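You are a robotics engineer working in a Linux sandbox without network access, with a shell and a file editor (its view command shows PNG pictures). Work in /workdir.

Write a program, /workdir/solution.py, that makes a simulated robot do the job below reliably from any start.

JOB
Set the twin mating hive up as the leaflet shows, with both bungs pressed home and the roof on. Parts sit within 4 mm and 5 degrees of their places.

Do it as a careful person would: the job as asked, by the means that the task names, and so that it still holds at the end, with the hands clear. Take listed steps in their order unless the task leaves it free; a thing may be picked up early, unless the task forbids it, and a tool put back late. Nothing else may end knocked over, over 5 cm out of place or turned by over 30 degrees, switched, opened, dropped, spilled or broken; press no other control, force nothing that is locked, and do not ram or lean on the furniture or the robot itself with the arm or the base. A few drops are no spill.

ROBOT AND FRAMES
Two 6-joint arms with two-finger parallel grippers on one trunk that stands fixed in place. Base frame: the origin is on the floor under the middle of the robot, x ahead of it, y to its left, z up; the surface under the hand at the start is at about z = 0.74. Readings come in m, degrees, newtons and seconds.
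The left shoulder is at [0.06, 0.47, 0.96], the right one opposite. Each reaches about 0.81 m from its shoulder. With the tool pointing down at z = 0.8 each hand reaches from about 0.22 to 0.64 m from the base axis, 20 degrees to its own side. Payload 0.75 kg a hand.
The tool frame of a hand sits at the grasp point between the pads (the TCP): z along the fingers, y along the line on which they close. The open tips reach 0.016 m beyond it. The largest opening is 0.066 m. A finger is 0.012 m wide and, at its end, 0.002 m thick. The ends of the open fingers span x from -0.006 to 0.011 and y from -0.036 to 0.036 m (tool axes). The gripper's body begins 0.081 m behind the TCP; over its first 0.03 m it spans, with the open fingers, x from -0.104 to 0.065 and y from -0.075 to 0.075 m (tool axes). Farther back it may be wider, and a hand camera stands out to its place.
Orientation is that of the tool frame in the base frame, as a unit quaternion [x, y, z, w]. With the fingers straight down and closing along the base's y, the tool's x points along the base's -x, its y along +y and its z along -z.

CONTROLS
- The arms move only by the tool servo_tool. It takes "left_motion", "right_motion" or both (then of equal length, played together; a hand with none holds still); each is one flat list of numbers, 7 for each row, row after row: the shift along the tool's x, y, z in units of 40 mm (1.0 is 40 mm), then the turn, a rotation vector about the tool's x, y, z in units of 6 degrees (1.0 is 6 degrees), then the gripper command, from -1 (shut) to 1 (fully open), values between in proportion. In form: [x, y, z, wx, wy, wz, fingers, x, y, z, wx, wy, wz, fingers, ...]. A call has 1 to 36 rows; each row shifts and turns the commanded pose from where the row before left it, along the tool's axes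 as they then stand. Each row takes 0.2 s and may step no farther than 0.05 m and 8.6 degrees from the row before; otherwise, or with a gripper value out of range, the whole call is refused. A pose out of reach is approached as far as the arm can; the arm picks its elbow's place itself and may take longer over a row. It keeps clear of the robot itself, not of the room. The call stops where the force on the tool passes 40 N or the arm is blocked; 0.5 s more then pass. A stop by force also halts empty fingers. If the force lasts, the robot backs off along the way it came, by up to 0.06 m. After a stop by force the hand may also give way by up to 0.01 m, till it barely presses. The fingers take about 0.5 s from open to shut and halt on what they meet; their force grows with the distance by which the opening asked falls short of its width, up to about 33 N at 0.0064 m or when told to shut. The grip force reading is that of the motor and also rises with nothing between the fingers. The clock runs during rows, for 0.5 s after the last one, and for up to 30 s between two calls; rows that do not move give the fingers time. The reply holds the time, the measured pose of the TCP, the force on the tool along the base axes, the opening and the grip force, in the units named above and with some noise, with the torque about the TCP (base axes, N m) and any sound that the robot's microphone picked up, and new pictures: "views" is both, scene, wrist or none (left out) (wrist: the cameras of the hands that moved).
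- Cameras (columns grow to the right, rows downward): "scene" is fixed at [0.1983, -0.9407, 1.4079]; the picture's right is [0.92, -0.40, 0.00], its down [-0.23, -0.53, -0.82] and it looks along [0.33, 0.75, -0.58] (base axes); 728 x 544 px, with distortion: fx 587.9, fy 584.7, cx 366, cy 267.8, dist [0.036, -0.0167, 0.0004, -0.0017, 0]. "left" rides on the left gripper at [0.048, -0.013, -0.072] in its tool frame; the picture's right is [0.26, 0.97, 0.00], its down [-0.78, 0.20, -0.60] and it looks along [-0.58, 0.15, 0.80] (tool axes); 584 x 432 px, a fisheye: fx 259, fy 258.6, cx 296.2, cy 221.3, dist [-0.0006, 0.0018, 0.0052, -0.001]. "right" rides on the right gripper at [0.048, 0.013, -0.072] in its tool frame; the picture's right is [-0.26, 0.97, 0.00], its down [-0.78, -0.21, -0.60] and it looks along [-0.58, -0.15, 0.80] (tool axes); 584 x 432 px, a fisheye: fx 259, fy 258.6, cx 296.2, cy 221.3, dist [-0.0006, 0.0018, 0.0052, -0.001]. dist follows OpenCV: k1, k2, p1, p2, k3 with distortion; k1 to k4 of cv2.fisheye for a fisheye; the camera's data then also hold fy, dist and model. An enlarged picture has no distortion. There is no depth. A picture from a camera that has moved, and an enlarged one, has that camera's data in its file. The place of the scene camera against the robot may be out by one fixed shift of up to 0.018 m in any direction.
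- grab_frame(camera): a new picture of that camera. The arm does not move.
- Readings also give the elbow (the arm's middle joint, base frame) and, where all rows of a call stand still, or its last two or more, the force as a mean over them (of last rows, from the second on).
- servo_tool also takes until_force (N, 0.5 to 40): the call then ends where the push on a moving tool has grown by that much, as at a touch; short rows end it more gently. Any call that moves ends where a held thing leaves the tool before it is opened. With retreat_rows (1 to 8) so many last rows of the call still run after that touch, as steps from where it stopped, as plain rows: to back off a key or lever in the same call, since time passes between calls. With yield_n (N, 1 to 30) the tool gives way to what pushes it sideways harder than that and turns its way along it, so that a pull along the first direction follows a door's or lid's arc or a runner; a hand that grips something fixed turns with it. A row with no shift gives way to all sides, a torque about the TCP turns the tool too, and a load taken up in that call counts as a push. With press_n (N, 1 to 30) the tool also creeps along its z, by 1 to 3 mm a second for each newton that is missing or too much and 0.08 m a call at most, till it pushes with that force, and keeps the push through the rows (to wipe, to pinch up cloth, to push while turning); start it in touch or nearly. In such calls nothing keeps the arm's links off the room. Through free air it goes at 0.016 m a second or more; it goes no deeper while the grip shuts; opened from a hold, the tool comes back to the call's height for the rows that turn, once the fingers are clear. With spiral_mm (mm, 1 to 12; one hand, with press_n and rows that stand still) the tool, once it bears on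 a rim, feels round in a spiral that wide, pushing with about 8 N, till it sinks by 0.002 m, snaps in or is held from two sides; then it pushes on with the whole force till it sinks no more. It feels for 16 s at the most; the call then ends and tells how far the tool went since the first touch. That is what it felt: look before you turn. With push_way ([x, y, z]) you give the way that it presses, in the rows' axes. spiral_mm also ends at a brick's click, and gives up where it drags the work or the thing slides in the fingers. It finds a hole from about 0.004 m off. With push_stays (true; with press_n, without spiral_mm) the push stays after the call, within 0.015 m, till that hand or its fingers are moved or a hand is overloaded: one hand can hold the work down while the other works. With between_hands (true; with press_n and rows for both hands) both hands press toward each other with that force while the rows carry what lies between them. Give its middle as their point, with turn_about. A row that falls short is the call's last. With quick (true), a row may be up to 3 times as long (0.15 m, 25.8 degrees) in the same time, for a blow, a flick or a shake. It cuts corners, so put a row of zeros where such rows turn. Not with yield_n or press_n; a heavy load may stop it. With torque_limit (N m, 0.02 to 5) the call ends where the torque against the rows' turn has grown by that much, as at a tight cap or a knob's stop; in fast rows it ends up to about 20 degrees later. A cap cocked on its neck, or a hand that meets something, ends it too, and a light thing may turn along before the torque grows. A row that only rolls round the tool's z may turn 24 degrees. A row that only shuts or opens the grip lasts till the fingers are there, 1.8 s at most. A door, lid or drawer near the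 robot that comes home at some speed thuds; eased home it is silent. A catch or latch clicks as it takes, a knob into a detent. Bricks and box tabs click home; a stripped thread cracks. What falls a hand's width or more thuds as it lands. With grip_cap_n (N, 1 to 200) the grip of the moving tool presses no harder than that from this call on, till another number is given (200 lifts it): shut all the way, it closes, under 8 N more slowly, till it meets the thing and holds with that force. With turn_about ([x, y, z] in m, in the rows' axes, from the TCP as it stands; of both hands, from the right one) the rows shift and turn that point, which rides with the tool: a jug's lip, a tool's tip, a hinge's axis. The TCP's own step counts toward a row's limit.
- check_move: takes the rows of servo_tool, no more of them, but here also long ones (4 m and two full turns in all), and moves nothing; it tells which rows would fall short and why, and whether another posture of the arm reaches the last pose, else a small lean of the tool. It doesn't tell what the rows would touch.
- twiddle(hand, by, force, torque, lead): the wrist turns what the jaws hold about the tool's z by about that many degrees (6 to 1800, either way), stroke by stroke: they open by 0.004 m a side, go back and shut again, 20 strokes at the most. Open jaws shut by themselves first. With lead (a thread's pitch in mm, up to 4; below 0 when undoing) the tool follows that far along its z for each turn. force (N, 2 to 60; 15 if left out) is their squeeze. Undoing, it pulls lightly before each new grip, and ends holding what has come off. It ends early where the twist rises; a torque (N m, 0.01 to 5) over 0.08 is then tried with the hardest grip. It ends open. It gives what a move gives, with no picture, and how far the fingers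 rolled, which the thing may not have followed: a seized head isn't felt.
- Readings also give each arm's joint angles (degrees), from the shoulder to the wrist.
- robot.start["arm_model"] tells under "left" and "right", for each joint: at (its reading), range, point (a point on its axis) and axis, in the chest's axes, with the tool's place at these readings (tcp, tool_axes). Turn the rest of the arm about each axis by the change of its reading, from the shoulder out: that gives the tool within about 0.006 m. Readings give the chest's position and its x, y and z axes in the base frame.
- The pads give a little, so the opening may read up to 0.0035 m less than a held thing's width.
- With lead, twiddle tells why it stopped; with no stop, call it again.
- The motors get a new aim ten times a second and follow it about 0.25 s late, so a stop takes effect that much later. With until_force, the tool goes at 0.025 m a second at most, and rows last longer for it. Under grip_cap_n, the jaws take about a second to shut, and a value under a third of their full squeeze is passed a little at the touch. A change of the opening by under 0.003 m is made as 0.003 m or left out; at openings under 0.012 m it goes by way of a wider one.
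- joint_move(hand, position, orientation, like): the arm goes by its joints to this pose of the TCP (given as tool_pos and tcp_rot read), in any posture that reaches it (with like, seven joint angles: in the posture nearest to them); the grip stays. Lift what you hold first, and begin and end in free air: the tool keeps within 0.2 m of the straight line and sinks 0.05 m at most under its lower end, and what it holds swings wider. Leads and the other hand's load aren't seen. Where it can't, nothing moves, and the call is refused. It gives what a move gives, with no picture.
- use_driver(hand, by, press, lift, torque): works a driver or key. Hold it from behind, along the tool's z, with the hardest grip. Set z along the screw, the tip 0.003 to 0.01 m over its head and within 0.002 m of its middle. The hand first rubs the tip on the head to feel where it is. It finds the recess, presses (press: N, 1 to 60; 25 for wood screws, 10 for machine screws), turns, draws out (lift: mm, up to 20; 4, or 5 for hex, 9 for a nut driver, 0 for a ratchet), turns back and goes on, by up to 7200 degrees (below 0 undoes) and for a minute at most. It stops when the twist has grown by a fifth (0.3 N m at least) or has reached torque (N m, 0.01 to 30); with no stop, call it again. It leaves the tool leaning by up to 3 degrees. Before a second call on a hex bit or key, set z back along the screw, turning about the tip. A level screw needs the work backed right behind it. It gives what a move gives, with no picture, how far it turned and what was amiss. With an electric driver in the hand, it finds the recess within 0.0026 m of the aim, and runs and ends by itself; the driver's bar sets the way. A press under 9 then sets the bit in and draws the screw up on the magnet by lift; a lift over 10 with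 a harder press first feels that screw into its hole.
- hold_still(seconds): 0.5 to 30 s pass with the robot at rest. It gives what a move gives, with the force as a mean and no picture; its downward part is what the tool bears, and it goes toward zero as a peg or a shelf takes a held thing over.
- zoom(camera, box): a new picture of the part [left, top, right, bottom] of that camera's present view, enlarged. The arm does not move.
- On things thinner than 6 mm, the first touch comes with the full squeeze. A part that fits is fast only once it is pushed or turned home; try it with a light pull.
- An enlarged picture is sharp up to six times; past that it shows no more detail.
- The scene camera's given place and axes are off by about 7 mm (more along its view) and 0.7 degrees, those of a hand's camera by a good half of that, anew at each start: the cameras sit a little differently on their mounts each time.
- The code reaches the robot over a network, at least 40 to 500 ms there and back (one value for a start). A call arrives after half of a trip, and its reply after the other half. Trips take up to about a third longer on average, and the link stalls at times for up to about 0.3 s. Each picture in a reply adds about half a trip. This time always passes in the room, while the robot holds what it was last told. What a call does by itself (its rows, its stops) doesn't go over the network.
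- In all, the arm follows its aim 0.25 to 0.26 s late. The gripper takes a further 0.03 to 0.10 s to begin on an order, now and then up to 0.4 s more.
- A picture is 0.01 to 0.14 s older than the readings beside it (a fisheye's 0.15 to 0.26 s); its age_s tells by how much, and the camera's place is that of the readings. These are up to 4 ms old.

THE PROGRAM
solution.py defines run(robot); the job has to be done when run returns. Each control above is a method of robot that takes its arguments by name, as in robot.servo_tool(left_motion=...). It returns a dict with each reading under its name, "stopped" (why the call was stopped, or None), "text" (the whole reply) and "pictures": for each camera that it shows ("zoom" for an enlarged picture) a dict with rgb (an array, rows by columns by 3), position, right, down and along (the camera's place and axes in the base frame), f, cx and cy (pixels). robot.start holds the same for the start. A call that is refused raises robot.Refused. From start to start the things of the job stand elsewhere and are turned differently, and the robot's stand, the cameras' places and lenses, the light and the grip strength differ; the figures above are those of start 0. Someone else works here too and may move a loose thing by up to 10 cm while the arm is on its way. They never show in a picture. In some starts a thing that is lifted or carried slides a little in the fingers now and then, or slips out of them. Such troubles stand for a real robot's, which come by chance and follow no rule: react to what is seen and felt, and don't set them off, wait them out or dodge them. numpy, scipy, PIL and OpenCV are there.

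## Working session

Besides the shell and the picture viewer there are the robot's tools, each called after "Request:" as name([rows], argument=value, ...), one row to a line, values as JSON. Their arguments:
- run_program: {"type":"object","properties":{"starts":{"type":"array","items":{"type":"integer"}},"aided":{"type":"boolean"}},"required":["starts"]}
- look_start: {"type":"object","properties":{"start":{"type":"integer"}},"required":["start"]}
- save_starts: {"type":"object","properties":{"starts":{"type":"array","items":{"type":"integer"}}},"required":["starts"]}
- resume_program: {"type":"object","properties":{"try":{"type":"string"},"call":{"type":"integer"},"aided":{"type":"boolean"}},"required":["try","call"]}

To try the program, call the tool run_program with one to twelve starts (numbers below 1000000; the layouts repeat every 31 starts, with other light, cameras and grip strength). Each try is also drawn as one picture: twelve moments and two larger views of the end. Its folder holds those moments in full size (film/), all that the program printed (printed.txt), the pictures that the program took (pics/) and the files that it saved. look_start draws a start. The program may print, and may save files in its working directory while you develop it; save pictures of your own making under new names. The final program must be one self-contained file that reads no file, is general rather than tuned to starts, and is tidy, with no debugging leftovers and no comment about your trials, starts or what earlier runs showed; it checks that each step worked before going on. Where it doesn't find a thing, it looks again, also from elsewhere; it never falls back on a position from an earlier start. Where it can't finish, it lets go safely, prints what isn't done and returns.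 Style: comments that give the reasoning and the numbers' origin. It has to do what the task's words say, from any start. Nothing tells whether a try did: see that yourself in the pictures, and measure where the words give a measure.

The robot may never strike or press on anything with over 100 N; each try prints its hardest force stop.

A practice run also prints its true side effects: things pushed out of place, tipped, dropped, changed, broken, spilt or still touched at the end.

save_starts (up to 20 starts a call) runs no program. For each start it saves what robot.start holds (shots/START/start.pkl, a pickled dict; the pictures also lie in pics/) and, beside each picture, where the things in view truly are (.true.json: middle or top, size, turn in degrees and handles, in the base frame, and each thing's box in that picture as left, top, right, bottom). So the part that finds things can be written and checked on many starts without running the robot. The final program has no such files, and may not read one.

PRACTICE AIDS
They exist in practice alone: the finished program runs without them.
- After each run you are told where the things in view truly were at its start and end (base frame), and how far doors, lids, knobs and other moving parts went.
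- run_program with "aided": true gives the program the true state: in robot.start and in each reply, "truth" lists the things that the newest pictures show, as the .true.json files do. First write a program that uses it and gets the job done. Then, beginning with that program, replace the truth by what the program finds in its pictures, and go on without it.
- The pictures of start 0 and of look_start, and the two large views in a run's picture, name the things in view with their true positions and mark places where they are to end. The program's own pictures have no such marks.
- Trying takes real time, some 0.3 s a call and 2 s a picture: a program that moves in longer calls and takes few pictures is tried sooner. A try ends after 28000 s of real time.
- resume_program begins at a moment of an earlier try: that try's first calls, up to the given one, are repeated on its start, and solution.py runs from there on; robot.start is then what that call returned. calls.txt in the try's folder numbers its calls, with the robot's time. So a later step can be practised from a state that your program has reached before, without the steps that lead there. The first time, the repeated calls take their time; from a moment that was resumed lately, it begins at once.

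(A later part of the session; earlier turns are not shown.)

```bash
cd /workdir; cat src/35_grips.py src/40_belief.py src/60_world.py
```

```text
# ---------------------------------------------------------------------------------------------
# The ways to hold each thing, and the places where the things belong.
# ---------------------------------------------------------------------------------------------

def hand_probes(parts, opening):
    """Points on the hand with their margins, which grow away from the fingertips: its turn is less sure than their place."""
    points = np.vstack([parts[side].probes + [0, side * opening / 2, 0] for side in (-1, 1)]
                       + [parts["palm"].probes, parts["camera"].probes])
    return np.c_[points, 0.03 * np.linalg.norm(points - PINCH, axis=1)]


def row_of(xs, ys, zs):
    return list(itertools.product(xs, ys, zs))


def both_signs(*values):
    return sorted({sign * value for value in values for sign in (-1, 1)})


X_AXIS, Y_AXIS, Z_AXIS = np.eye(3)
# For each kind: pinch points, closing axis and width (mm), and whether the hold is fit for setting
# the thing in its place.  The other holds serve to pick it up and hand it over.
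PINCHES = {
    "divider": [(row_of(both_signs(0, 18, 36), [0], [96]), Y_AXIS, 6, True),
                (row_of(both_signs(52), [0], [45, 75]) + row_of(both_signs(0, 36), [0], [10]), Y_AXIS, 6, False)],
    "feeder": [(row_of(both_signs(0, 15, 30, 40), [0], [75.5]), Y_AXIS, 32, True),
               (row_of(both_signs(42), [0], [20, 45]), Y_AXIS, 32, False),
               (row_of(both_signs(60), both_signs(8), [76.5]), Z_AXIS, 7, False)],
    "frame": [(row_of(both_signs(0, 14, 28, 38), [0], [86.5]), Y_AXIS, 22, True),
              (row_of(both_signs(49), [0], [20, 55]), Y_AXIS, 18, False),
              (row_of(both_signs(59), both_signs(5), [86.5]) + row_of([0], both_signs(7.5), [86.5]), Z_AXIS, 7, False)],
    "slide": [([(0, -14, 47)], X_AXIS, 12, True),
              (row_of([0], [-1.5], [14, 30, 46]), X_AXIS, 40, False),
              (row_of(both_signs(15), [-1.5], [31, 46]), Y_AXIS, 3, False),
              ([(0, -16, 46)], Z_AXIS, 18, False)],
    "cover": [(row_of(both_signs(46), both_signs(0, 20, 38), [17.5]), X_AXIS, 12, True)],
    "bung": [([(0, 0, 13.5)], X_AXIS, 35, True)],
    "roof": [(row_of(both_signs(0, 15), [0], [57]), Y_AXIS, 20, True)],
    "hive": [(row_of(both_signs(20, 55, 90), both_signs(66), [92]), Y_AXIS, 12, True),
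             (row_of(both_signs(128), both_signs(0, 35), [105]), X_AXIS, 12, True)],
}


# The hand as balls: centre, radius, and whether the ball goes along with a finger.
HAND_BALLS = np.array([(x * MM, side * y * MM, z * MM, radius * MM, on_finger) for x, y, z, radius, on_finger in (
    (4, 6, 8, 8, 1), (1, 12, -12, 14, 1), (0, 24, -48, 25, 1), (0, 45, -92, 38, 0), (-70, 0, -110, 38, 0),
    (52, 0, -83, 32, 0), (0, 0, -150, 45, 0)) for side in ((-1, 1) if y else (1,))])


class Grips:
    """All holds of one kind of thing, as tool poses in the thing's frame."""

    def __init__(self, kind, shape, parts):
        tools, widths, fit = [], [], []
        for pinches, axis, width, for_setting in PINCHES[kind]:
            down = -Z_AXIS if axis[2] == 0 else X_AXIS
            frames = [np.array([np.cross(y, down), y, down]).T @ turn(1, np.arange(0, 360, 7.5) * DEG) for y in (axis, -axis)]
            found = (pose(np.vstack(frames), np.array(pinches)[:, None] * MM) @ pose(p=-PINCH)).reshape(-1, 4, 4)
            # The open hand must get there without touching the thing itself.
            probes = hand_probes(parts, (width + 5) * MM)
            found = found[np.minimum(*(clearances(found @ shift(z=-back), probes, [(shape, np.eye(4))])[1]
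                                       for back in (0, 0.02))) > 0]
            if kind == "bung":
                found = (likenesses(kind)[:, None] @ found[found[:, 0, 1] > 0]).reshape(-1, 4, 4)
            tools += list(found)
            widths += [width * MM] * len(found)
            fit += [for_setting] * len(found)
        self.tools, self.widths, self.fit = np.array(tools), np.array(widths), np.array(fit)
        # A thing turns in the fingers the more easily the farther to one side its weight hangs.
        self.costs = np.linalg.norm((apply(self.tools, PINCH) - shape.centre)[:, :2], axis=1) / 0.04
        self.probes = hand_probes(parts, self.widths.max())

    def off_bench(self, M):
        """Which holds keep the hand off the bench while the thing lies at M."""
        return clearance(M @ self.tools, self.probes, []) > 2 * MM

    def beside(self, tools, widths):
        """For other holds of the same thing: the room between a hand there and one at each of these holds."""
        def balls(tools, widths):
            centres = HAND_BALLS[:, :3] + np.sign(HAND_BALLS[:, :3] * Y_AXIS) * (HAND_BALLS[:, 4] * widths[:, None] / 2)[..., None]
            return np.swapaxes(centres @ np.swapaxes(tools[:, :3, :3], 1, 2) + tools[:, None, :3, 3], 0, 1).astype(np.float32)

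        room = np.full((len(tools), len(self.tools)), FAR, np.float32)
        for (a, radius_a), (b, radius_b) in itertools.product(zip(balls(tools, widths), HAND_BALLS[:, 3]),
                                                              zip(balls(self.tools, self.widths), HAND_BALLS[:, 3])):
            np.minimum(room, cdist(a, b) - radius_a - radius_b, out=room)
        # The two arms come from opposite sides.
        return np.where(tools[:, :3, 2] @ self.tools[:, :3, 2].T < 0.2, room, -FAR)

    def passing_costs(self):
        return passing_cost(self.beside(self.tools, self.widths))


def passing_cost(room):
    return np.where(room > 6 * MM, 8 + ((FAR - room) / (10 * MM)) ** 2, np.inf)


def seat(x, y, z, yaw_deg):
    return standing(x * MM, y * MM, z * MM, yaw_deg * DEG)


# Each part's places in the hive's frame, in the leaflet's order.
SEATS = {
    "divider": [seat(0, 0, FLOOR, 90)],
    "feeder": [seat(x, 0, LEDGE - 73, 90) for x in FEEDER_SLOTS],
    "frame": [seat(x, 0, LEDGE - 83, 90) for x in FRAME_SLOTS],
    "slide": [seat(x, -72.5, FLOOR, 0) for x in ENTRANCES],
    "cover": [seat(x, 0, RIM - 4.5, 0) for x in COVER_PLACES],
    "bung": [seat(x, 0, RIM - 0.5, 0) for x in COVER_PLACES],
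    "roof": [seat(0, 0, 100, 0)],
}
# How far over its seat a part is clear of the hive.
HOVER = {"divider": 0.118, "feeder": 0.097, "frame": 0.107, "slide": 0.042, "cover": 0.03, "bung": 0.03, "roof": 0.05}


# How the things that can be put aside lie on the bench, as turns about their x axes in degrees: a
# slide rests on its back or on its tab.  Frames and the divider stay in their stands until needed.
RESTS = {"feeder": (0,), "slide": (-90, 64), "cover": (0,), "bung": (0,), "roof": (0,)}


def lying(shape, R, x=0.0, y=0.0):
    """The pose(s) of a thing that touches the bench in an attitude."""
    return pose(R, np.stack(np.broadcast_arrays(x, y, TABLE_Z - (R[..., 2, :] @ shape.hull.T).min(-1)), -1))


def likenesses(kind):
    """The turns after which a thing looks the same."""
    count = {"slide": 1, "hive": 1, "bung": 24}.get(kind, 2)
    return standing(0, 0, 0, np.arange(count) * 2 * np.pi / count)


# ---------------------------------------------------------------------------------------------
# What is believed about the world: one Kalman filter over the cameras, the hands and the things.
# Every picture tells only where a thing lies as seen from a camera; the filter shares that out.
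# ---------------------------------------------------------------------------------------------

def spread(shift_mm, turn_deg):
    """A covariance from standard deviations, each one number or one for each axis."""
    return np.diag(np.r_[np.ones(3) * shift_mm * MM, np.ones(3) * turn_deg * DEG] ** 2)


class Node:
    """A pose relative to a parent node or to the base, or else a plain list of constants."""

    def __init__(self, parent, local, index, shape):
        self.parent, self.local, self.index, self.shape = parent, local, index, shape

    def correct(self, step):
        self.local = self.local @ motion(step) if self.local.ndim == 2 else self.local + step


class Belief:
    def __init__(self):
        self.nodes, self.cov, self.imagined = {}, np.zeros((0, 0)), {}

    def add(self, name, parent, local, cov, shape=None):
        """Sets a node anew, forgetting all that tied it to the others."""
        if name in self.nodes:
            index = self.nodes[name].index
        else:
            index, self.cov = slice(len(self.cov), len(self.cov) + len(cov)), np.pad(self.cov, (0, len(cov)))
        self.nodes[name] = Node(parent, local, index, shape)
        self.cov[index], self.cov[:, index] = 0, 0
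        self.cov[index, index] = cov

    def pose(self, name):
        if name is None:
            return np.eye(4)
        node = self.nodes[name]
        return self.imagined[name] if name in self.imagined else self.pose(node.parent) @ node.local

    @contextlib.contextmanager
    def imagining(self, poses):
        """For planning: some nodes lie elsewhere for a while."""
        before, self.imagined = self.imagined, self.imagined | poses
        try:
            yield
        finally:
            self.imagined = before

    def slope(self, name):
        """How the filter's errors move a node, as a small motion in the base frame."""
        if name is None:
            return np.zeros((6, len(self.cov)))
        node = self.nodes[name]
        J = self.slope(node.parent)
        J[:, node.index] = adjoint(self.pose(name))
        return J

    def relative(self, name, frame):
        """A node's pose in another's frame, and how the filter's errors move it in its own axes."""
        M = self.pose(name)
        return inverse(self.pose(frame)) @ M, adjoint(inverse(M)) @ (self.slope(name) - self.slope(frame))

    def doubt(self, name, frame):
        H = self.relative(name, frame)[1]
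        return H @ self.cov @ H.T

    def update(self, H, surprise, noise):
        gain = np.linalg.solve(H @ self.cov @ H.T + noise, H @ self.cov).T
        rest = np.eye(len(self.cov)) - gain @ H
        self.cov = rest @ self.cov @ rest.T + gain @ noise @ gain.T
        step = gain @ surprise
        for node in self.nodes.values():
            node.correct(step[node.index])

    def loosen(self, name, cov):
        index = self.nodes[name].index
        self.cov[index, index] += cov

    def attach(self, name, parent):
        """Hands a node over to another parent without moving it."""
        node = self.nodes[name]
        node.local, H = self.relative(name, parent)
        node.parent = parent
        self.carry(name, H)

    def carry(self, name, H):
        """The node's error becomes H times the filter's errors."""
        change = np.eye(len(self.cov))
        change[self.nodes[name].index] = H
        self.cov = change @ self.cov @ change.T


# ---------------------------------------------------------------------------------------------
# The world as the program knows it: the robot's readings, the belief, and looking at things.
# ---------------------------------------------------------------------------------------------

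# A hand truly lies off its reading by the joints' zero errors, a shift of the arm's foot, a shift
# of the fingers and some sag.  These constants are learnt while looking; here are their spreads.
ARM_CONSTANTS = np.r_[np.array([1.3, 0.8, 1.0, 2.5, 1.3, 1.5]) * DEG, [3.5 * MM] * 3, [0.4 * DEG] * 3,
                      [1.5 * MM] * 3, [0.7 * DEG] * 3]
ARM_REST = spread(0.9, 0.25)        # what the constants leave unexplained; it changes with the posture
READING_NOISE = spread(0.15, 0.06)
BENCH_GRID = np.stack(np.meshgrid(np.arange(0.15, 1.05, 0.01), np.arange(-0.9, 0.85, 0.01), TABLE_Z, indexing="ij"), -1)[:, :, 0]


def arm_error(angles, hand):
    """How the arm's constants move the tool, in its own axes."""
    J, frames = jacobian(angles, hand), links(angles, hand)
    # Gravity bends the elbow and the wrist as the lever of the hand's weight about each of them.
    levers = [np.cross(frames[6][:3, 3] - frames[j][:3, 3], -UP) @ frames[j][:3, JOINT_AXES[j]] / length
              for j, length in ((2, 0.5), (3, 0.2), (4, 0.2))]
    return np.hstack([J, adjoint(inverse(frames[6]) @ pose(p=shoulder(hand))), np.eye(6)[:, :3], J[:, 2:5] * levers])


def camera_pose(data):
    axes = np.array([data["right"], data["down"], data["along"]]).T
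    return pose(Rotation.from_matrix(axes).as_matrix(), data["position"])


def kind_of(name):
    return name.rstrip(" 0123456789")


class Arm:
    """One arm's latest readings."""

    def __init__(self, hand, reply):
        self.hand = hand
        self.note(reply)

    def note(self, reply):
        self.read = pose(Rotation.from_quat(reply[f"{self.hand}_tcp_rot"]).as_matrix(), reply[f"{self.hand}_tool_pos"])
        self.angles = solve(self.read, self.hand)
        self.opening = reply[f"{self.hand}_grip_width"]
        self.force = np.array(reply[f"{self.hand}_wrist_force"])


class World(Belief):
    def __init__(self, robot):
        super().__init__()
        self.robot, self.rng = robot, np.random.default_rng(0)
        self.shapes, self.robot_shapes = make_shapes(), make_robot_shapes()
        self.things, self.bench_seen, self.heard = [], np.zeros(BENCH_GRID.shape[:2], bool), ""
        self.bench = {camera: np.array([4.7, 0.31, 0.27]) for camera in robot.start["pictures"]}
        self.lenses = {camera: (data["f"], np.array([data["cx"], data["cy"]]), np.array(data["rgb"].shape[1::-1]))
                       for camera, data in robot.start["pictures"].items()}
        # The cameras' spreads are those that the robot's description gives.
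        self.add("scene camera", None, camera_pose(robot.start["pictures"]["scene"]), spread([9, 9, 12], 0.6))
        self.arms = {hand: Arm(hand, robot.start) for hand in HANDS}
        for hand, arm in self.arms.items():
            self.add(f"{hand} constants", None, np.zeros(len(ARM_CONSTANTS)), np.diag(ARM_CONSTANTS ** 2))
            self.add(hand, None, arm.read, np.zeros((6, 6)))
            self.follow(hand, arm.read, arm.angles, 0)
            mount = inverse(arm.read) @ camera_pose(robot.start["pictures"][hand])
            self.add(f"{hand} camera", hand, mount, spread([2.8, 2.8, 3.8], 0.3))
            self.set_fingers(hand)

    def follow(self, hand, read_before, angles_before, kept):
        """Moves a hand's node to its new reading; only the share `kept` of its unexplained error stays."""
        arm, node, constants = self.arms[hand], self.nodes[hand], self.nodes[f"{hand} constants"]
        change = arm_error(arm.angles, hand) - kept * arm_error(angles_before, hand)
        node.local = arm.read @ motion(kept * difference(read_before, node.local) + change @ constants.local)
        H = np.zeros((6, len(self.cov)))
        H[:, node.index], H[:, constants.index] = kept * np.eye(6), change
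        self.carry(hand, H)
        self.loosen(hand, (1 - kept ** 2) * ARM_REST + READING_NOISE)

    def set_fingers(self, hand):
        for side in (-1, 1):
            self.add(f"{hand} finger {side + 1}", hand, shift(y=side * self.arms[hand].opening / 2),
                     spread([0.1, 0.2, 0.1], 0.1), self.robot_shapes[side])

    def note(self, reply):
        """Takes in the readings of a reply."""
        self.heard += str(reply.get("heard", ""))
        for hand, arm in self.arms.items():
            read, angles = arm.read, arm.angles
            arm.note(reply)
            if not np.array_equal(read, arm.read):
                self.follow(hand, read, angles, np.exp(-np.linalg.norm(arm.angles - angles) / (50 * DEG)))
            self.set_fingers(hand)

    def reading_for(self, hand, tool):
        """What the hand has to read for it to truly lie at a pose."""
        arm, constants = self.arms[hand], self.nodes[f"{hand} constants"].local
        error = difference(arm.read, self.pose(hand))
        angles = solve(tool @ inverse(motion(error)), hand)
        error += (arm_error(angles, hand) - arm_error(arm.angles, hand)) @ constants
        return tool @ inverse(motion(error))

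    def bodies(self, without=None):
        """Everything that can hide something in a picture."""
        found = [(node.shape, self.pose(name)) for name, node in self.nodes.items() if node.shape and name != without]
        for hand, arm in self.arms.items():
            frames = links(arm.angles, hand)
            found += [(self.robot_shapes["palm"], self.pose(hand)), (self.robot_shapes["forearm"], frames[3]),
                      (self.robot_shapes["upper arm"], frames[1])]
        return found

    def bench_span(self, *more):
        """The corners of the rectangle round all that was seen of the bench."""
        spots = np.vstack([BENCH_GRID[self.bench_seen][:, :2], *more])
        return np.array([spots.min(0), spots.max(0)])

    def corners(self, *names):
        return np.vstack([apply(self.pose(name), self.nodes[name].shape.corners) for name in names])

    def middle(self, name):
        return apply(self.pose(name), self.nodes[name].shape.centre)

    def footprint(self, name):
        return footprint(apply(self.pose(name), self.nodes[name].shape.hull))

    def shoot(self, camera, points=None, margin=0.015):
        """An enlarged picture that holds these points, or the whole view."""
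        f, middle, size = self.lenses[camera]
        low, high = (np.zeros(2), size) if camera == "scene" else (middle - 0.72 * f, middle + 0.72 * f)
        if points is not None:
            seen = apply(inverse(self.pose(f"{camera} camera")), points)
            off_axis = np.linalg.norm(seen[:, :2], axis=1, keepdims=True)
            angle = np.arctan2(off_axis, seen[:, 2:])
            # The scene camera is nearly a pinhole; a fisheye's radius grows with the angle itself.
            pixels = middle + f * unit(seen[:, :2]) * (np.tan(np.minimum(angle, 1.3)) if camera == "scene"
                                                       else np.minimum(angle, 0.75))
            room = f * margin / np.median(np.linalg.norm(seen, axis=1))
            low, high = pixels.min(0) - room, pixels.max(0) + room
            half = np.minimum(np.maximum((high - low) / 2, size / 12), size / 2)     # sharp up to six times
            centre = np.clip((low + high) / 2, half, size - half)
            low, high = centre - half, centre + half
        box = [int(value) for value in np.rint(np.r_[low, high])]
        picture = Picture(self.robot.zoom(camera=camera, box=box)["pictures"]["zoom"], camera)
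        self.bench[camera] = bench_tint(picture, self.bench[camera])
        return picture

    def match(self, picture, name, extra=0):
        seen, H = self.relative(name, f"{picture.camera} camera")
        return Match(picture, self.nodes[name].shape, seen, H @ self.cov @ H.T + extra,
                     self.pose(f"{picture.camera} camera"), self.bodies(name), self.rng)

    def absorb(self, name, match, roughness=0):
        """A match is never better than a quarter of a pixel, nor than the shapes themselves."""
        seen, H = self.relative(name, f"{match.picture.camera} camera")
        blur = np.hypot(0.1 * MM, 0.25 * np.median(match.outline.pixel_size))
        surprise = difference(seen, match.measured[0]) + match.measured[1]
        noise = match.noise + spread(blur / MM, 0.1) + roughness
        # Its distance comes from its size in the picture, so a small thing far away is unsure in depth.
        noise[:3, :3] += np.outer(*[inverse(seen)[:3, 3] * 0.15 * MM / match.shape.radius] * 2)
        # A measurement far off all expectation is more likely a little wrong than the belief is.
        oddness = surprise @ np.linalg.solve(H @ self.cov @ H.T + noise, surprise)
        self.update(H, surprise, noise * max(1, oddness / 15) ** 2)
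```

```bash
cd /workdir; cat src/64_looking.py src/70_motion.py
```

```text
# ---------------------------------------------------------------------------------------------
# Looking: keeping track of the known things, and finding the missing ones.
# ---------------------------------------------------------------------------------------------

# Large things come first, so that they explain their pixels and hide what lies behind them.
INVENTORY = ("roof", "hive", "full rack", "cover 1", "cover 2", "leaflet", "flask", "feeder 1", "feeder 2",
             "standing divider", "slide stand", "slide 1", "slide 2", "bung 1", "bung 2")
ROUGH = ("leaflet", "flask")                    # mere obstacles, with shapes true to some millimetres only
FIXTURES = ROUGH + ("rack", "divider stand", "slide stand")
# The share of edge points that show: over 0.45 where a thing is, under 0.35 at chance likenesses.
SURE, DOUBTFUL = 0.42, 0.25
LEVEL_PLAY, FREE_PLAY = spread([4, 4, 0], [0, 0, 3]), spread(3, 3)
SURE_FRONT = 60         # the landing board's whole length, seen twice


class Looker(World):
    def __init__(self, robot):
        super().__init__(robot)
        # For each thing not in sight: where it was last, and how high over the bench it may lie tumbled.
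        self.missing = dict.fromkeys(INVENTORY, (None, 0.0))
        self.seated, self.front_odds = {}, 0

    def put(self, name, M, cov, play):
        """play: how the thing may have moved between two looks."""
        self.add(name, None, M, cov, self.shapes[kind_of(name)])
        self.nodes[name].play = play
        self.things.append(name)
        self.missing.pop(name, None)

    def forget(self, name):
        self.things.remove(name)
        self.nodes[name].shape = None

    def lose(self, name):
        """A thing is not where it was believed to be: it was moved, or it fell, maybe onto something."""
        tops = [self.corners(other)[:, 2].max() - TABLE_Z for other in self.things
                if other not in (name, *ROUGH) and ground_gap(self.footprint(name), self.footprint(other)) < 0.02]
        self.missing[name] = self.middle(name), max([0.02, *tops]) * (name != "hive")
        self.seated.pop(name, None)
        self.forget(name)

    def level(self, name):
        """A thing that stands upright has its foot in the bench's plane."""
        M, H = self.relative(name, None)
        flat = standing(M[0, 3], M[1, 3], TABLE_Z, yaw_of(M))
        self.update(H[2:5], difference(M, flat)[2:5], spread(0.3, 0.1)[2:5, 2:5])
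        self.nodes[name].play = LEVEL_PLAY

    def enter(self, name, match, tumbled):
        """Takes a thing that was found into the belief."""
        M = match.found
        if tumbled:
            self.put(name, M, spread(50, 20), FREE_PLAY)
        else:
            self.put(name, standing(M[0, 3], M[1, 3], TABLE_Z, yaw_of(M)), spread([50, 50, 0.3], [0.1, 0.1, 20]), LEVEL_PLAY)
        self.absorb(name, match, spread(8, 1.5) * (name in ROUGH))
        for number, (kind, place) in enumerate(GROUPS.get(name, ())):
            part = f"frame {number}" if kind == "frame" else kind
            self.put(part, np.eye(4), spread([1.5, 1, 0.3], [0.5, 0.3, 0.7]) * bool(number), FREE_PLAY if number else LEVEL_PLAY)
            self.nodes[part].parent, self.nodes[part].local = name, pose(p=np.array(place) * MM)
            self.attach(part, None)
        if name in GROUPS:
            self.forget(name)
        if kind_of(name) in RESTS:
            self.bench_seen |= ground_gap(footprint(BENCH_GRID[:, :, None]), self.footprint(name)) < 0.01
        if name == "hive":
            self.front_odds = 0
            self.weigh_front(match.picture)

    def discover(self, camera):
        """Looks for the missing things in a camera's whole view."""
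        whole = Search(self, self.shoot(camera))
        self.see_fingers(whole.picture)
        whole.map_bench()
        for name, (_, height) in list(self.missing.items()):
            for tumbled in (max(height, 0.02),) if kind_of(name) == "slide" else sorted({0.0, height}):
                if name in self.missing:
                    self.pick_out(whole, name, tumbled)

    def pick_out(self, whole, name, tumbled):
        """Tests the best guesses for a thing, each in an enlarged picture."""
        kind, shape, tried = kind_of(name), self.shapes[kind_of(name)], []
        # A slide may also stand in either slot of its stand.
        hints = [self.pose("slide stand") @ turned @ seat(x, 0, 8, -90) for x in (-28.8, 31.7) for turned in (np.eye(4), HALF_TURN)
                 if kind == "slide" and "slide stand" in self.things]
        for guess in whole.find(kind, tumbled, hints):
            middle = apply(guess.found, shape.centre)
            if (guess.support < DOUBTFUL or guess.filled < 0.4 or len(tried) == 3
                    or any(np.linalg.norm(middle - other) < shape.radius / 2 for other in tried)):
                continue
            tried.append(middle)
            close = self.shoot(whole.picture.camera, apply(guess.found, shape.corners), 0.02)
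            matches = Search(self, close).find(kind, tumbled, [guess.found, *hints])
            if matches and matches[0].filled > 0.55 and matches[0].support > (DOUBTFUL if name in ROUGH else SURE):
                self.enter(name, matches[0], tumbled)
                return

    def see_fingers(self, picture):
        """The fingers' outlines tell how the camera sits on its hand."""
        for name in (f"{picture.camera} finger 0", f"{picture.camera} finger 2"):
            if name in self.nodes:
                match = self.match(picture, name)
                if match.count >= 30 and match.support > 0.6:
                    self.absorb(name, match, spread(0.2, 0.3))

    def track(self, picture, name):
        """True if the thing shows near its believed pose, False if it is gone, None if the picture cannot tell."""
        play = self.nodes[name].play
        match = self.match(picture, name)
        if match.count < 25:
            return None
        # The worse the match, the farther afield a better one is sought.
        moved = 0
        for enough, scale in ((0.85, 1), (0.55, 12)):
            if match.support < enough:
                other = self.match(picture, name, scale * play)
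                if other.count > 0.7 * match.count and other.score > match.score + 0.25:
                    match, moved = other, scale
        filled = match.fill(COLOURS[kind_of(name)], self.bench[picture.camera])
        if match.support < SURE or filled < 0.4:
            return False if match.count > 60 and (match.support < DOUBTFUL or filled < 0.4) else None
        self.loosen(name, 4 * moved * play)
        self.absorb(name, match)
        return True

    def weigh_front(self, picture):
        """The landing board tells the hive's front from its back: it shows green where the bench would show."""
        node, view = self.nodes["hive"], self.pose(f"{picture.camera} camera")
        for side in (-1, 1):
            spots = apply(inverse(view) @ self.pose("hive"), np.linspace((-125, side * 87, 4), (125, side * 87, 4), 30) * MM)
            pixels = picture.project(spots)
            shown = picture.inside(pixels) & (trace(self.bodies(), view, picture.rays(pixels))[0] > spots[:, 2] - 0.015)
            labels = paint_labels(picture.colours(pixels[None]), self.bench[picture.camera])[0, shown]
            self.front_odds -= side * (np.sum(labels == GREEN) - np.sum(labels == BENCH))
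        if self.front_odds < 0:
            H = np.zeros((6, len(self.cov)))
            H[:, node.index] = adjoint(HALF_TURN)
            self.front_odds, node.local = -self.front_odds, node.local @ HALF_TURN
            self.carry("hive", H)

    def look(self, camera, names, points=None):
        """One picture of some points, or of the whole view; tells for each thing what track does."""
        picture = self.shoot(camera, points)
        self.see_fingers(picture)
        seen = {name: self.track(picture, name) for name in names}
        if seen.get("hive") and self.front_odds < SURE_FRONT:
            self.weigh_front(picture)
        return seen


# ---------------------------------------------------------------------------------------------
# Moving.  The joints stick: each one follows only once its command has crossed a band of friction.
# The program keeps count of where in that band each command stands and crosses it when a joint
# has to turn round; what is left it takes out by the readings.
# ---------------------------------------------------------------------------------------------

FRICTION = np.radians([0.12, 0.66, 0.18, 0.1, 0.12, 0.1])       # half of each band, a little under its measure
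SAG = np.radians([0, 0.55, 0, 0, 0, 0])                         # reading less command in the band's middle
SMALLEST_STEP = np.radians([0.03, 0.06, 0.08, 0.3, 0.3, 0.3])     # the wrist's joints move in jerks of this size
FAST, SLOW, CREEP = 0.03, 0.012, 0.004                          # metres in one row of 0.2 s
DRAWN_IN = np.radians([0, -20, 110, 0, 70, 0])


class Trouble(Exception):
    """A step did not go as planned."""


class Mover(Looker):
    def __init__(self, robot):
        super().__init__(robot)
        for arm in self.arms.values():
            arm.command, arm.slack, arm.fingers, arm.load = arm.read, np.zeros(6), 1.0, None
            arm.resting = self.resting_posture(arm.hand)

    # ---- room for the hands ----

    def hand_probes(self, opening):
        return hand_probes(self.robot_shapes, opening)

    def load_probes(self, name, held):
        points = apply(held, self.nodes[name].shape.probes)
        return np.c_[points, np.zeros(len(points))]

    def around(self, *without):
        """The things that no hand holds."""
        return [name for name in self.things if name not in (*without, *(arm.load for arm in self.arms.values()))]

    def solids(self, names):
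        return [(self.nodes[name].shape, self.pose(name)) for name in names]

    def hand_bodies(self, tool, opening):
        parts = self.robot_shapes
        return ([(parts[side], tool @ shift(y=side * opening / 2)) for side in (-1, 1)]
                + [(parts["palm"], tool), (parts["camera"], tool)])

    def arm_bodies(self, hand):
        arm = self.arms[hand]
        found = self.hand_bodies(self.pose(hand), arm.opening) + [(self.robot_shapes["forearm"], links(arm.angles, hand)[3])]
        return found + ([(self.nodes[arm.load].shape, self.pose(arm.load))] if arm.load else [])

    # ---- single calls ----

    def anchor(self, hand):
        """The robot does not tell its command, and a sum of rows drifts; in free air the readings give it."""
        arm = self.arms[hand]
        arm.command = forward(arm.angles - SAG + arm.slack, hand)

    def send(self, hand, commands, fingers=None, **options):
        """Plays commanded poses; two still rows at the end let the arm come to rest before a picture."""
        arm = self.arms[hand]
        commands = np.concatenate([[arm.command], commands, [commands[-1]] * 2])
        steps = difference(commands[:-1], commands[1:]) / np.repeat([40 * MM, 6 * DEG], 3)
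        fingers = np.broadcast_to(arm.fingers if fingers is None else fingers, len(steps))
        rows, arm.fingers = np.c_[steps, fingers], fingers[-1]
        for first in range(0, len(rows), 36):
            part = rows[first:first + 36]
            reply = self.robot.servo_tool(**{f"{hand}_motion": part.ravel().tolist()}, **options)
            self.note(reply)
            arm.command = commands[first + len(part)]
            short = [key for key in reply if "out of reach" in key]
            if reply["stopped"] or short:
                self.anchor(hand)
                raise Trouble(f"the {hand} arm stopped: {reply['stopped'] or reply[short[0]]}")
        return reply

    def play(self, hand, path, pace, afresh=False):
        """Leads the readings along a path of joint angles, starting and ending softly.

        afresh: the command's lead over the readings, as left by pressing on something, is given up.
        """
        arm = self.arms[hand]
        path = np.vstack([arm.angles, path])
        tools = forward(path, hand)
        distances, angles = gap(tools[:-1], tools[1:])
        turning = np.maximum(angles, abs(np.diff(path, axis=0)).max(1)) / (5 * DEG * np.sqrt(pace / FAST))
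        rows = np.r_[0, np.cumsum(np.maximum(distances / pace, turning) + 1e-9)]
        speeds = np.arange(1.0, np.ceil(rows[-1] + min(rows[-1], 2)) + 1)
        speeds = np.minimum(np.minimum(speeds, speeds[::-1]), 3)
        done = np.cumsum(speeds) / speeds.sum()
        wanted = np.stack([np.interp(done * rows[-1], rows, joint) for joint in path.T], 1)
        lead = solve(arm.command, hand) - arm.angles - arm.slack
        commands, before = [], arm.angles
        for share, angles in zip(done, wanted):
            arm.slack = np.clip(arm.slack + 2 * FRICTION * (angles - before) / SMALLEST_STEP, -FRICTION, FRICTION)
            commands.append(angles + arm.slack + lead - afresh * share * (lead + SAG))
            before = angles
        self.send(hand, forward(np.array(commands), hand))

    def set_opening(self, hand, opening):
        self.send(hand, [self.arms[hand].command], np.clip(2 * opening / FULL_OPENING - 1, -1, 1))

    # ---- short, exact moves ----

    def glide(self, hand, tool, pace=SLOW, point=PINCH, afresh=False):
        """Takes the hand to a true pose, with a point of it going straight."""
        arm = self.arms[hand]
        goal = self.reading_for(hand, tool)
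        change = solve(goal, hand) - arm.angles
        if (change + arm.angles < LOWEST - 8 * DEG).any() or (change + arm.angles > HIGHEST + 8 * DEG).any():
            raise Trouble(f"the {hand} arm cannot reach that far")
        # Wrist joints with less than a jerk to go stay put; the big joints bring the point to its place.
        change[3:][abs(change[3:]) < SMALLEST_STEP[3:]] = 0
        about = pose(p=point)
        for _ in range(2):
            angles = arm.angles + change
            slope = adjoint(inverse(about))[:3] @ jacobian(angles, hand)[:, :3]
            change[:3] += np.linalg.solve(slope, difference(forward(angles, hand) @ about, goal @ about)[:3])
        goal = forward(arm.angles + change, hand)
        count = 2 + int(gap(arm.read, goal)[0] / 0.02 + gap(arm.read, goal)[1] / (10 * DEG))
        path = solve(blend(arm.read @ about, goal @ about, np.linspace(0, 1, count)[1:]) @ inverse(about), hand)
        self.play(hand, path, pace, afresh)

    def miss(self, hand, tool, point=PINCH):
        """How far a point of the hand lies off its place, in the base's axes, and the hand's turn off its own."""
        now = self.pose(hand)
        return apply(now, point) - apply(tool, point), gap(now, tool)[1]

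    def settle(self, hand, tool, within, pace=SLOW, point=PINCH, tries=6, height=5 * MM):
        """Glides to a pose and corrects until the point is within a distance of its place.

        The shoulder's wide band of friction makes the height coarser than the rest, so a height
        that is near enough is left alone.
        """
        for attempt in range(tries + 1):
            off, angle = self.miss(hand, tool, point)
            if np.linalg.norm(off[:2]) < within and abs(off[2]) < height and angle < 0.6 * DEG + within / 0.25:
                return True
            if attempt < tries:
                self.glide(hand, shift(z=off[2] * (abs(off[2]) < 0.7 * height)) @ tool, pace, point)
        return False

    def rise(self, hand, height):
        """Lifts the hand straight up.  After a push the first part of the way only takes the push off."""
        goal = shift(z=height) @ self.pose(hand)
        for _ in range(3):
            self.glide(hand, goal, afresh=True)
            if self.miss(hand, goal)[0][2] > -7 * MM:
                break
        self.anchor(hand)

    def press(self, hand, force, rows=6, sway=None):
        """Lets the hand sink until it pushes with a force; sway lists shifts to go through meanwhile."""
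        arm = self.arms[hand]
        before, shifts = arm.angles, np.zeros((rows, 3)) if sway is None else sway
        self.send(hand, pose(p=shifts) @ arm.command, press_n=force, push_way=(-UP @ arm.read[:3, :3]).tolist())
        arm.slack = np.clip(arm.slack + 2 * FRICTION * (arm.angles - before) / SMALLEST_STEP, -FRICTION, FRICTION)
        self.anchor(hand)

    # ---- long moves ----

    def ways(self, hand, start, end):
        """Joint paths between two postures, the plainest first."""
        count = 4 + int(abs(end - start).max() / (4 * DEG))
        shares = np.linspace(0, 1, count)[:, None]
        straight = start + (end - start) * shares
        # With the arm's own turn taken out, the hand can turn about one axis: a load then stays level.
        first, last = (turn(2, -angles[0]) @ forward(angles, hand)[:3, :3] for angles in (start, end))
        spin = Rotation.from_matrix(last @ first.T).as_rotvec()
        wrists = links(straight, hand)[4][:, :3, 3]
        for lift in (0, 0.04, 0.08, 0.14):
            raised = wrists + lift * np.minimum(4 * np.minimum(shares, 1 - shares), 1) * UP
            turns = [turn(2, straight[:, 0]) @ Rotation.from_rotvec(shares * vector).as_matrix() @ first
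                     for vector in (spin, spin - 2 * np.pi * unit(spin))]
            for R in turns + [forward(straight, hand)[:, :3, :3]]:
                path = solve(pose(R, raised) @ shift(z=HAND_LENGTH), hand)
                if (abs(np.diff(path, axis=0)).max() < 25 * DEG and (path > LOWEST - 8 * DEG).all()
                        and (path < HIGHEST + 8 * DEG).all()):
                    yield path
            if not lift:
                yield straight

    def route(self, hand, start, end):
        """A path that is as clear of everything as its two ends allow, or None."""
        arm = self.arms[hand]
        probes = self.hand_probes(arm.opening)
        if arm.load:
            probes = np.vstack([probes, self.load_probes(arm.load, self.nodes[arm.load].local)])
        obstacles = self.solids(self.around()) + self.arm_bodies(OTHER_HAND[hand])
        error = inverse(arm.read) @ self.pose(hand)
        for path in self.ways(hand, start, end):
            tools = forward(path, hand) @ error
            room = clearance(tools, probes, obstacles)
            from_ends = [np.linalg.norm(tools[:, :3, 3] - tools[i, :3, 3], axis=1) / 6 + room[i] - 3 * MM for i in (0, -1)]
            if (room > np.minimum(np.minimum(*from_ends), 0.018)).all():
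                return path
        return None

    def travel(self, hand, tool):
        """Takes the hand, and what it holds, through free air to a little over a true pose: it may end a centimetre low."""
        start, end = self.arms[hand].angles, solve(self.reading_for(hand, shift(z=0.009) @ tool), hand)
        path = self.route(hand, start, end)
        # Otherwise the arm draws in and rises, swings, and reaches out again.
        for height in (0.5, 1.0):
            if path is None:
                drawn = [np.r_[angles[0], angles[1:3] + height * (DRAWN_IN - angles)[1:3], angles[3:]] for angles in (start, end)]
                legs = [self.route(hand, a, b) for a, b in itertools.pairwise([start, *drawn, end])]
                path = np.vstack(legs) if all(leg is not None for leg in legs) else None
        if path is None:
            raise Trouble(f"the {hand} arm finds no free way")
        self.play(hand, path, FAST, afresh=True)
        self.anchor(hand)

    def resting_posture(self, hand):
        """The arm turned outwards, so that it hides as little of the bench from the scene camera as it can."""
        view, parts = self.pose("scene camera"), self.robot_shapes
        spots = np.stack(np.meshgrid(np.linspace(0.24, 0.8, 20), np.linspace(-0.7, 0.6, 40), TABLE_Z), -1).reshape(-1, 3)
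        rays = apply(inverse(view), spots)

        def hidden(angles):
            frames = links(angles, hand)
            bodies = [(parts["upper arm"], frames[1]), (parts["forearm"], frames[3])] + self.hand_bodies(frames[6], FULL_OPENING)
            return np.sum(trace(bodies, view, rays)[1] >= 0) + 3 * abs(angles[0])

        return min((np.radians([-SIDE[hand] * waist, lean, elbow, 0, 60, 0]) for waist in (45, 70, 90, 110, 125)
                    for lean, elbow in ((-20, 110), (15, 90), (-45, 135))), key=hidden)

    def rest(self, hand):
        arm = self.arms[hand]
        if abs(arm.angles - arm.resting).max() > 12 * DEG:
            self.travel(hand, forward(arm.resting, hand))
```

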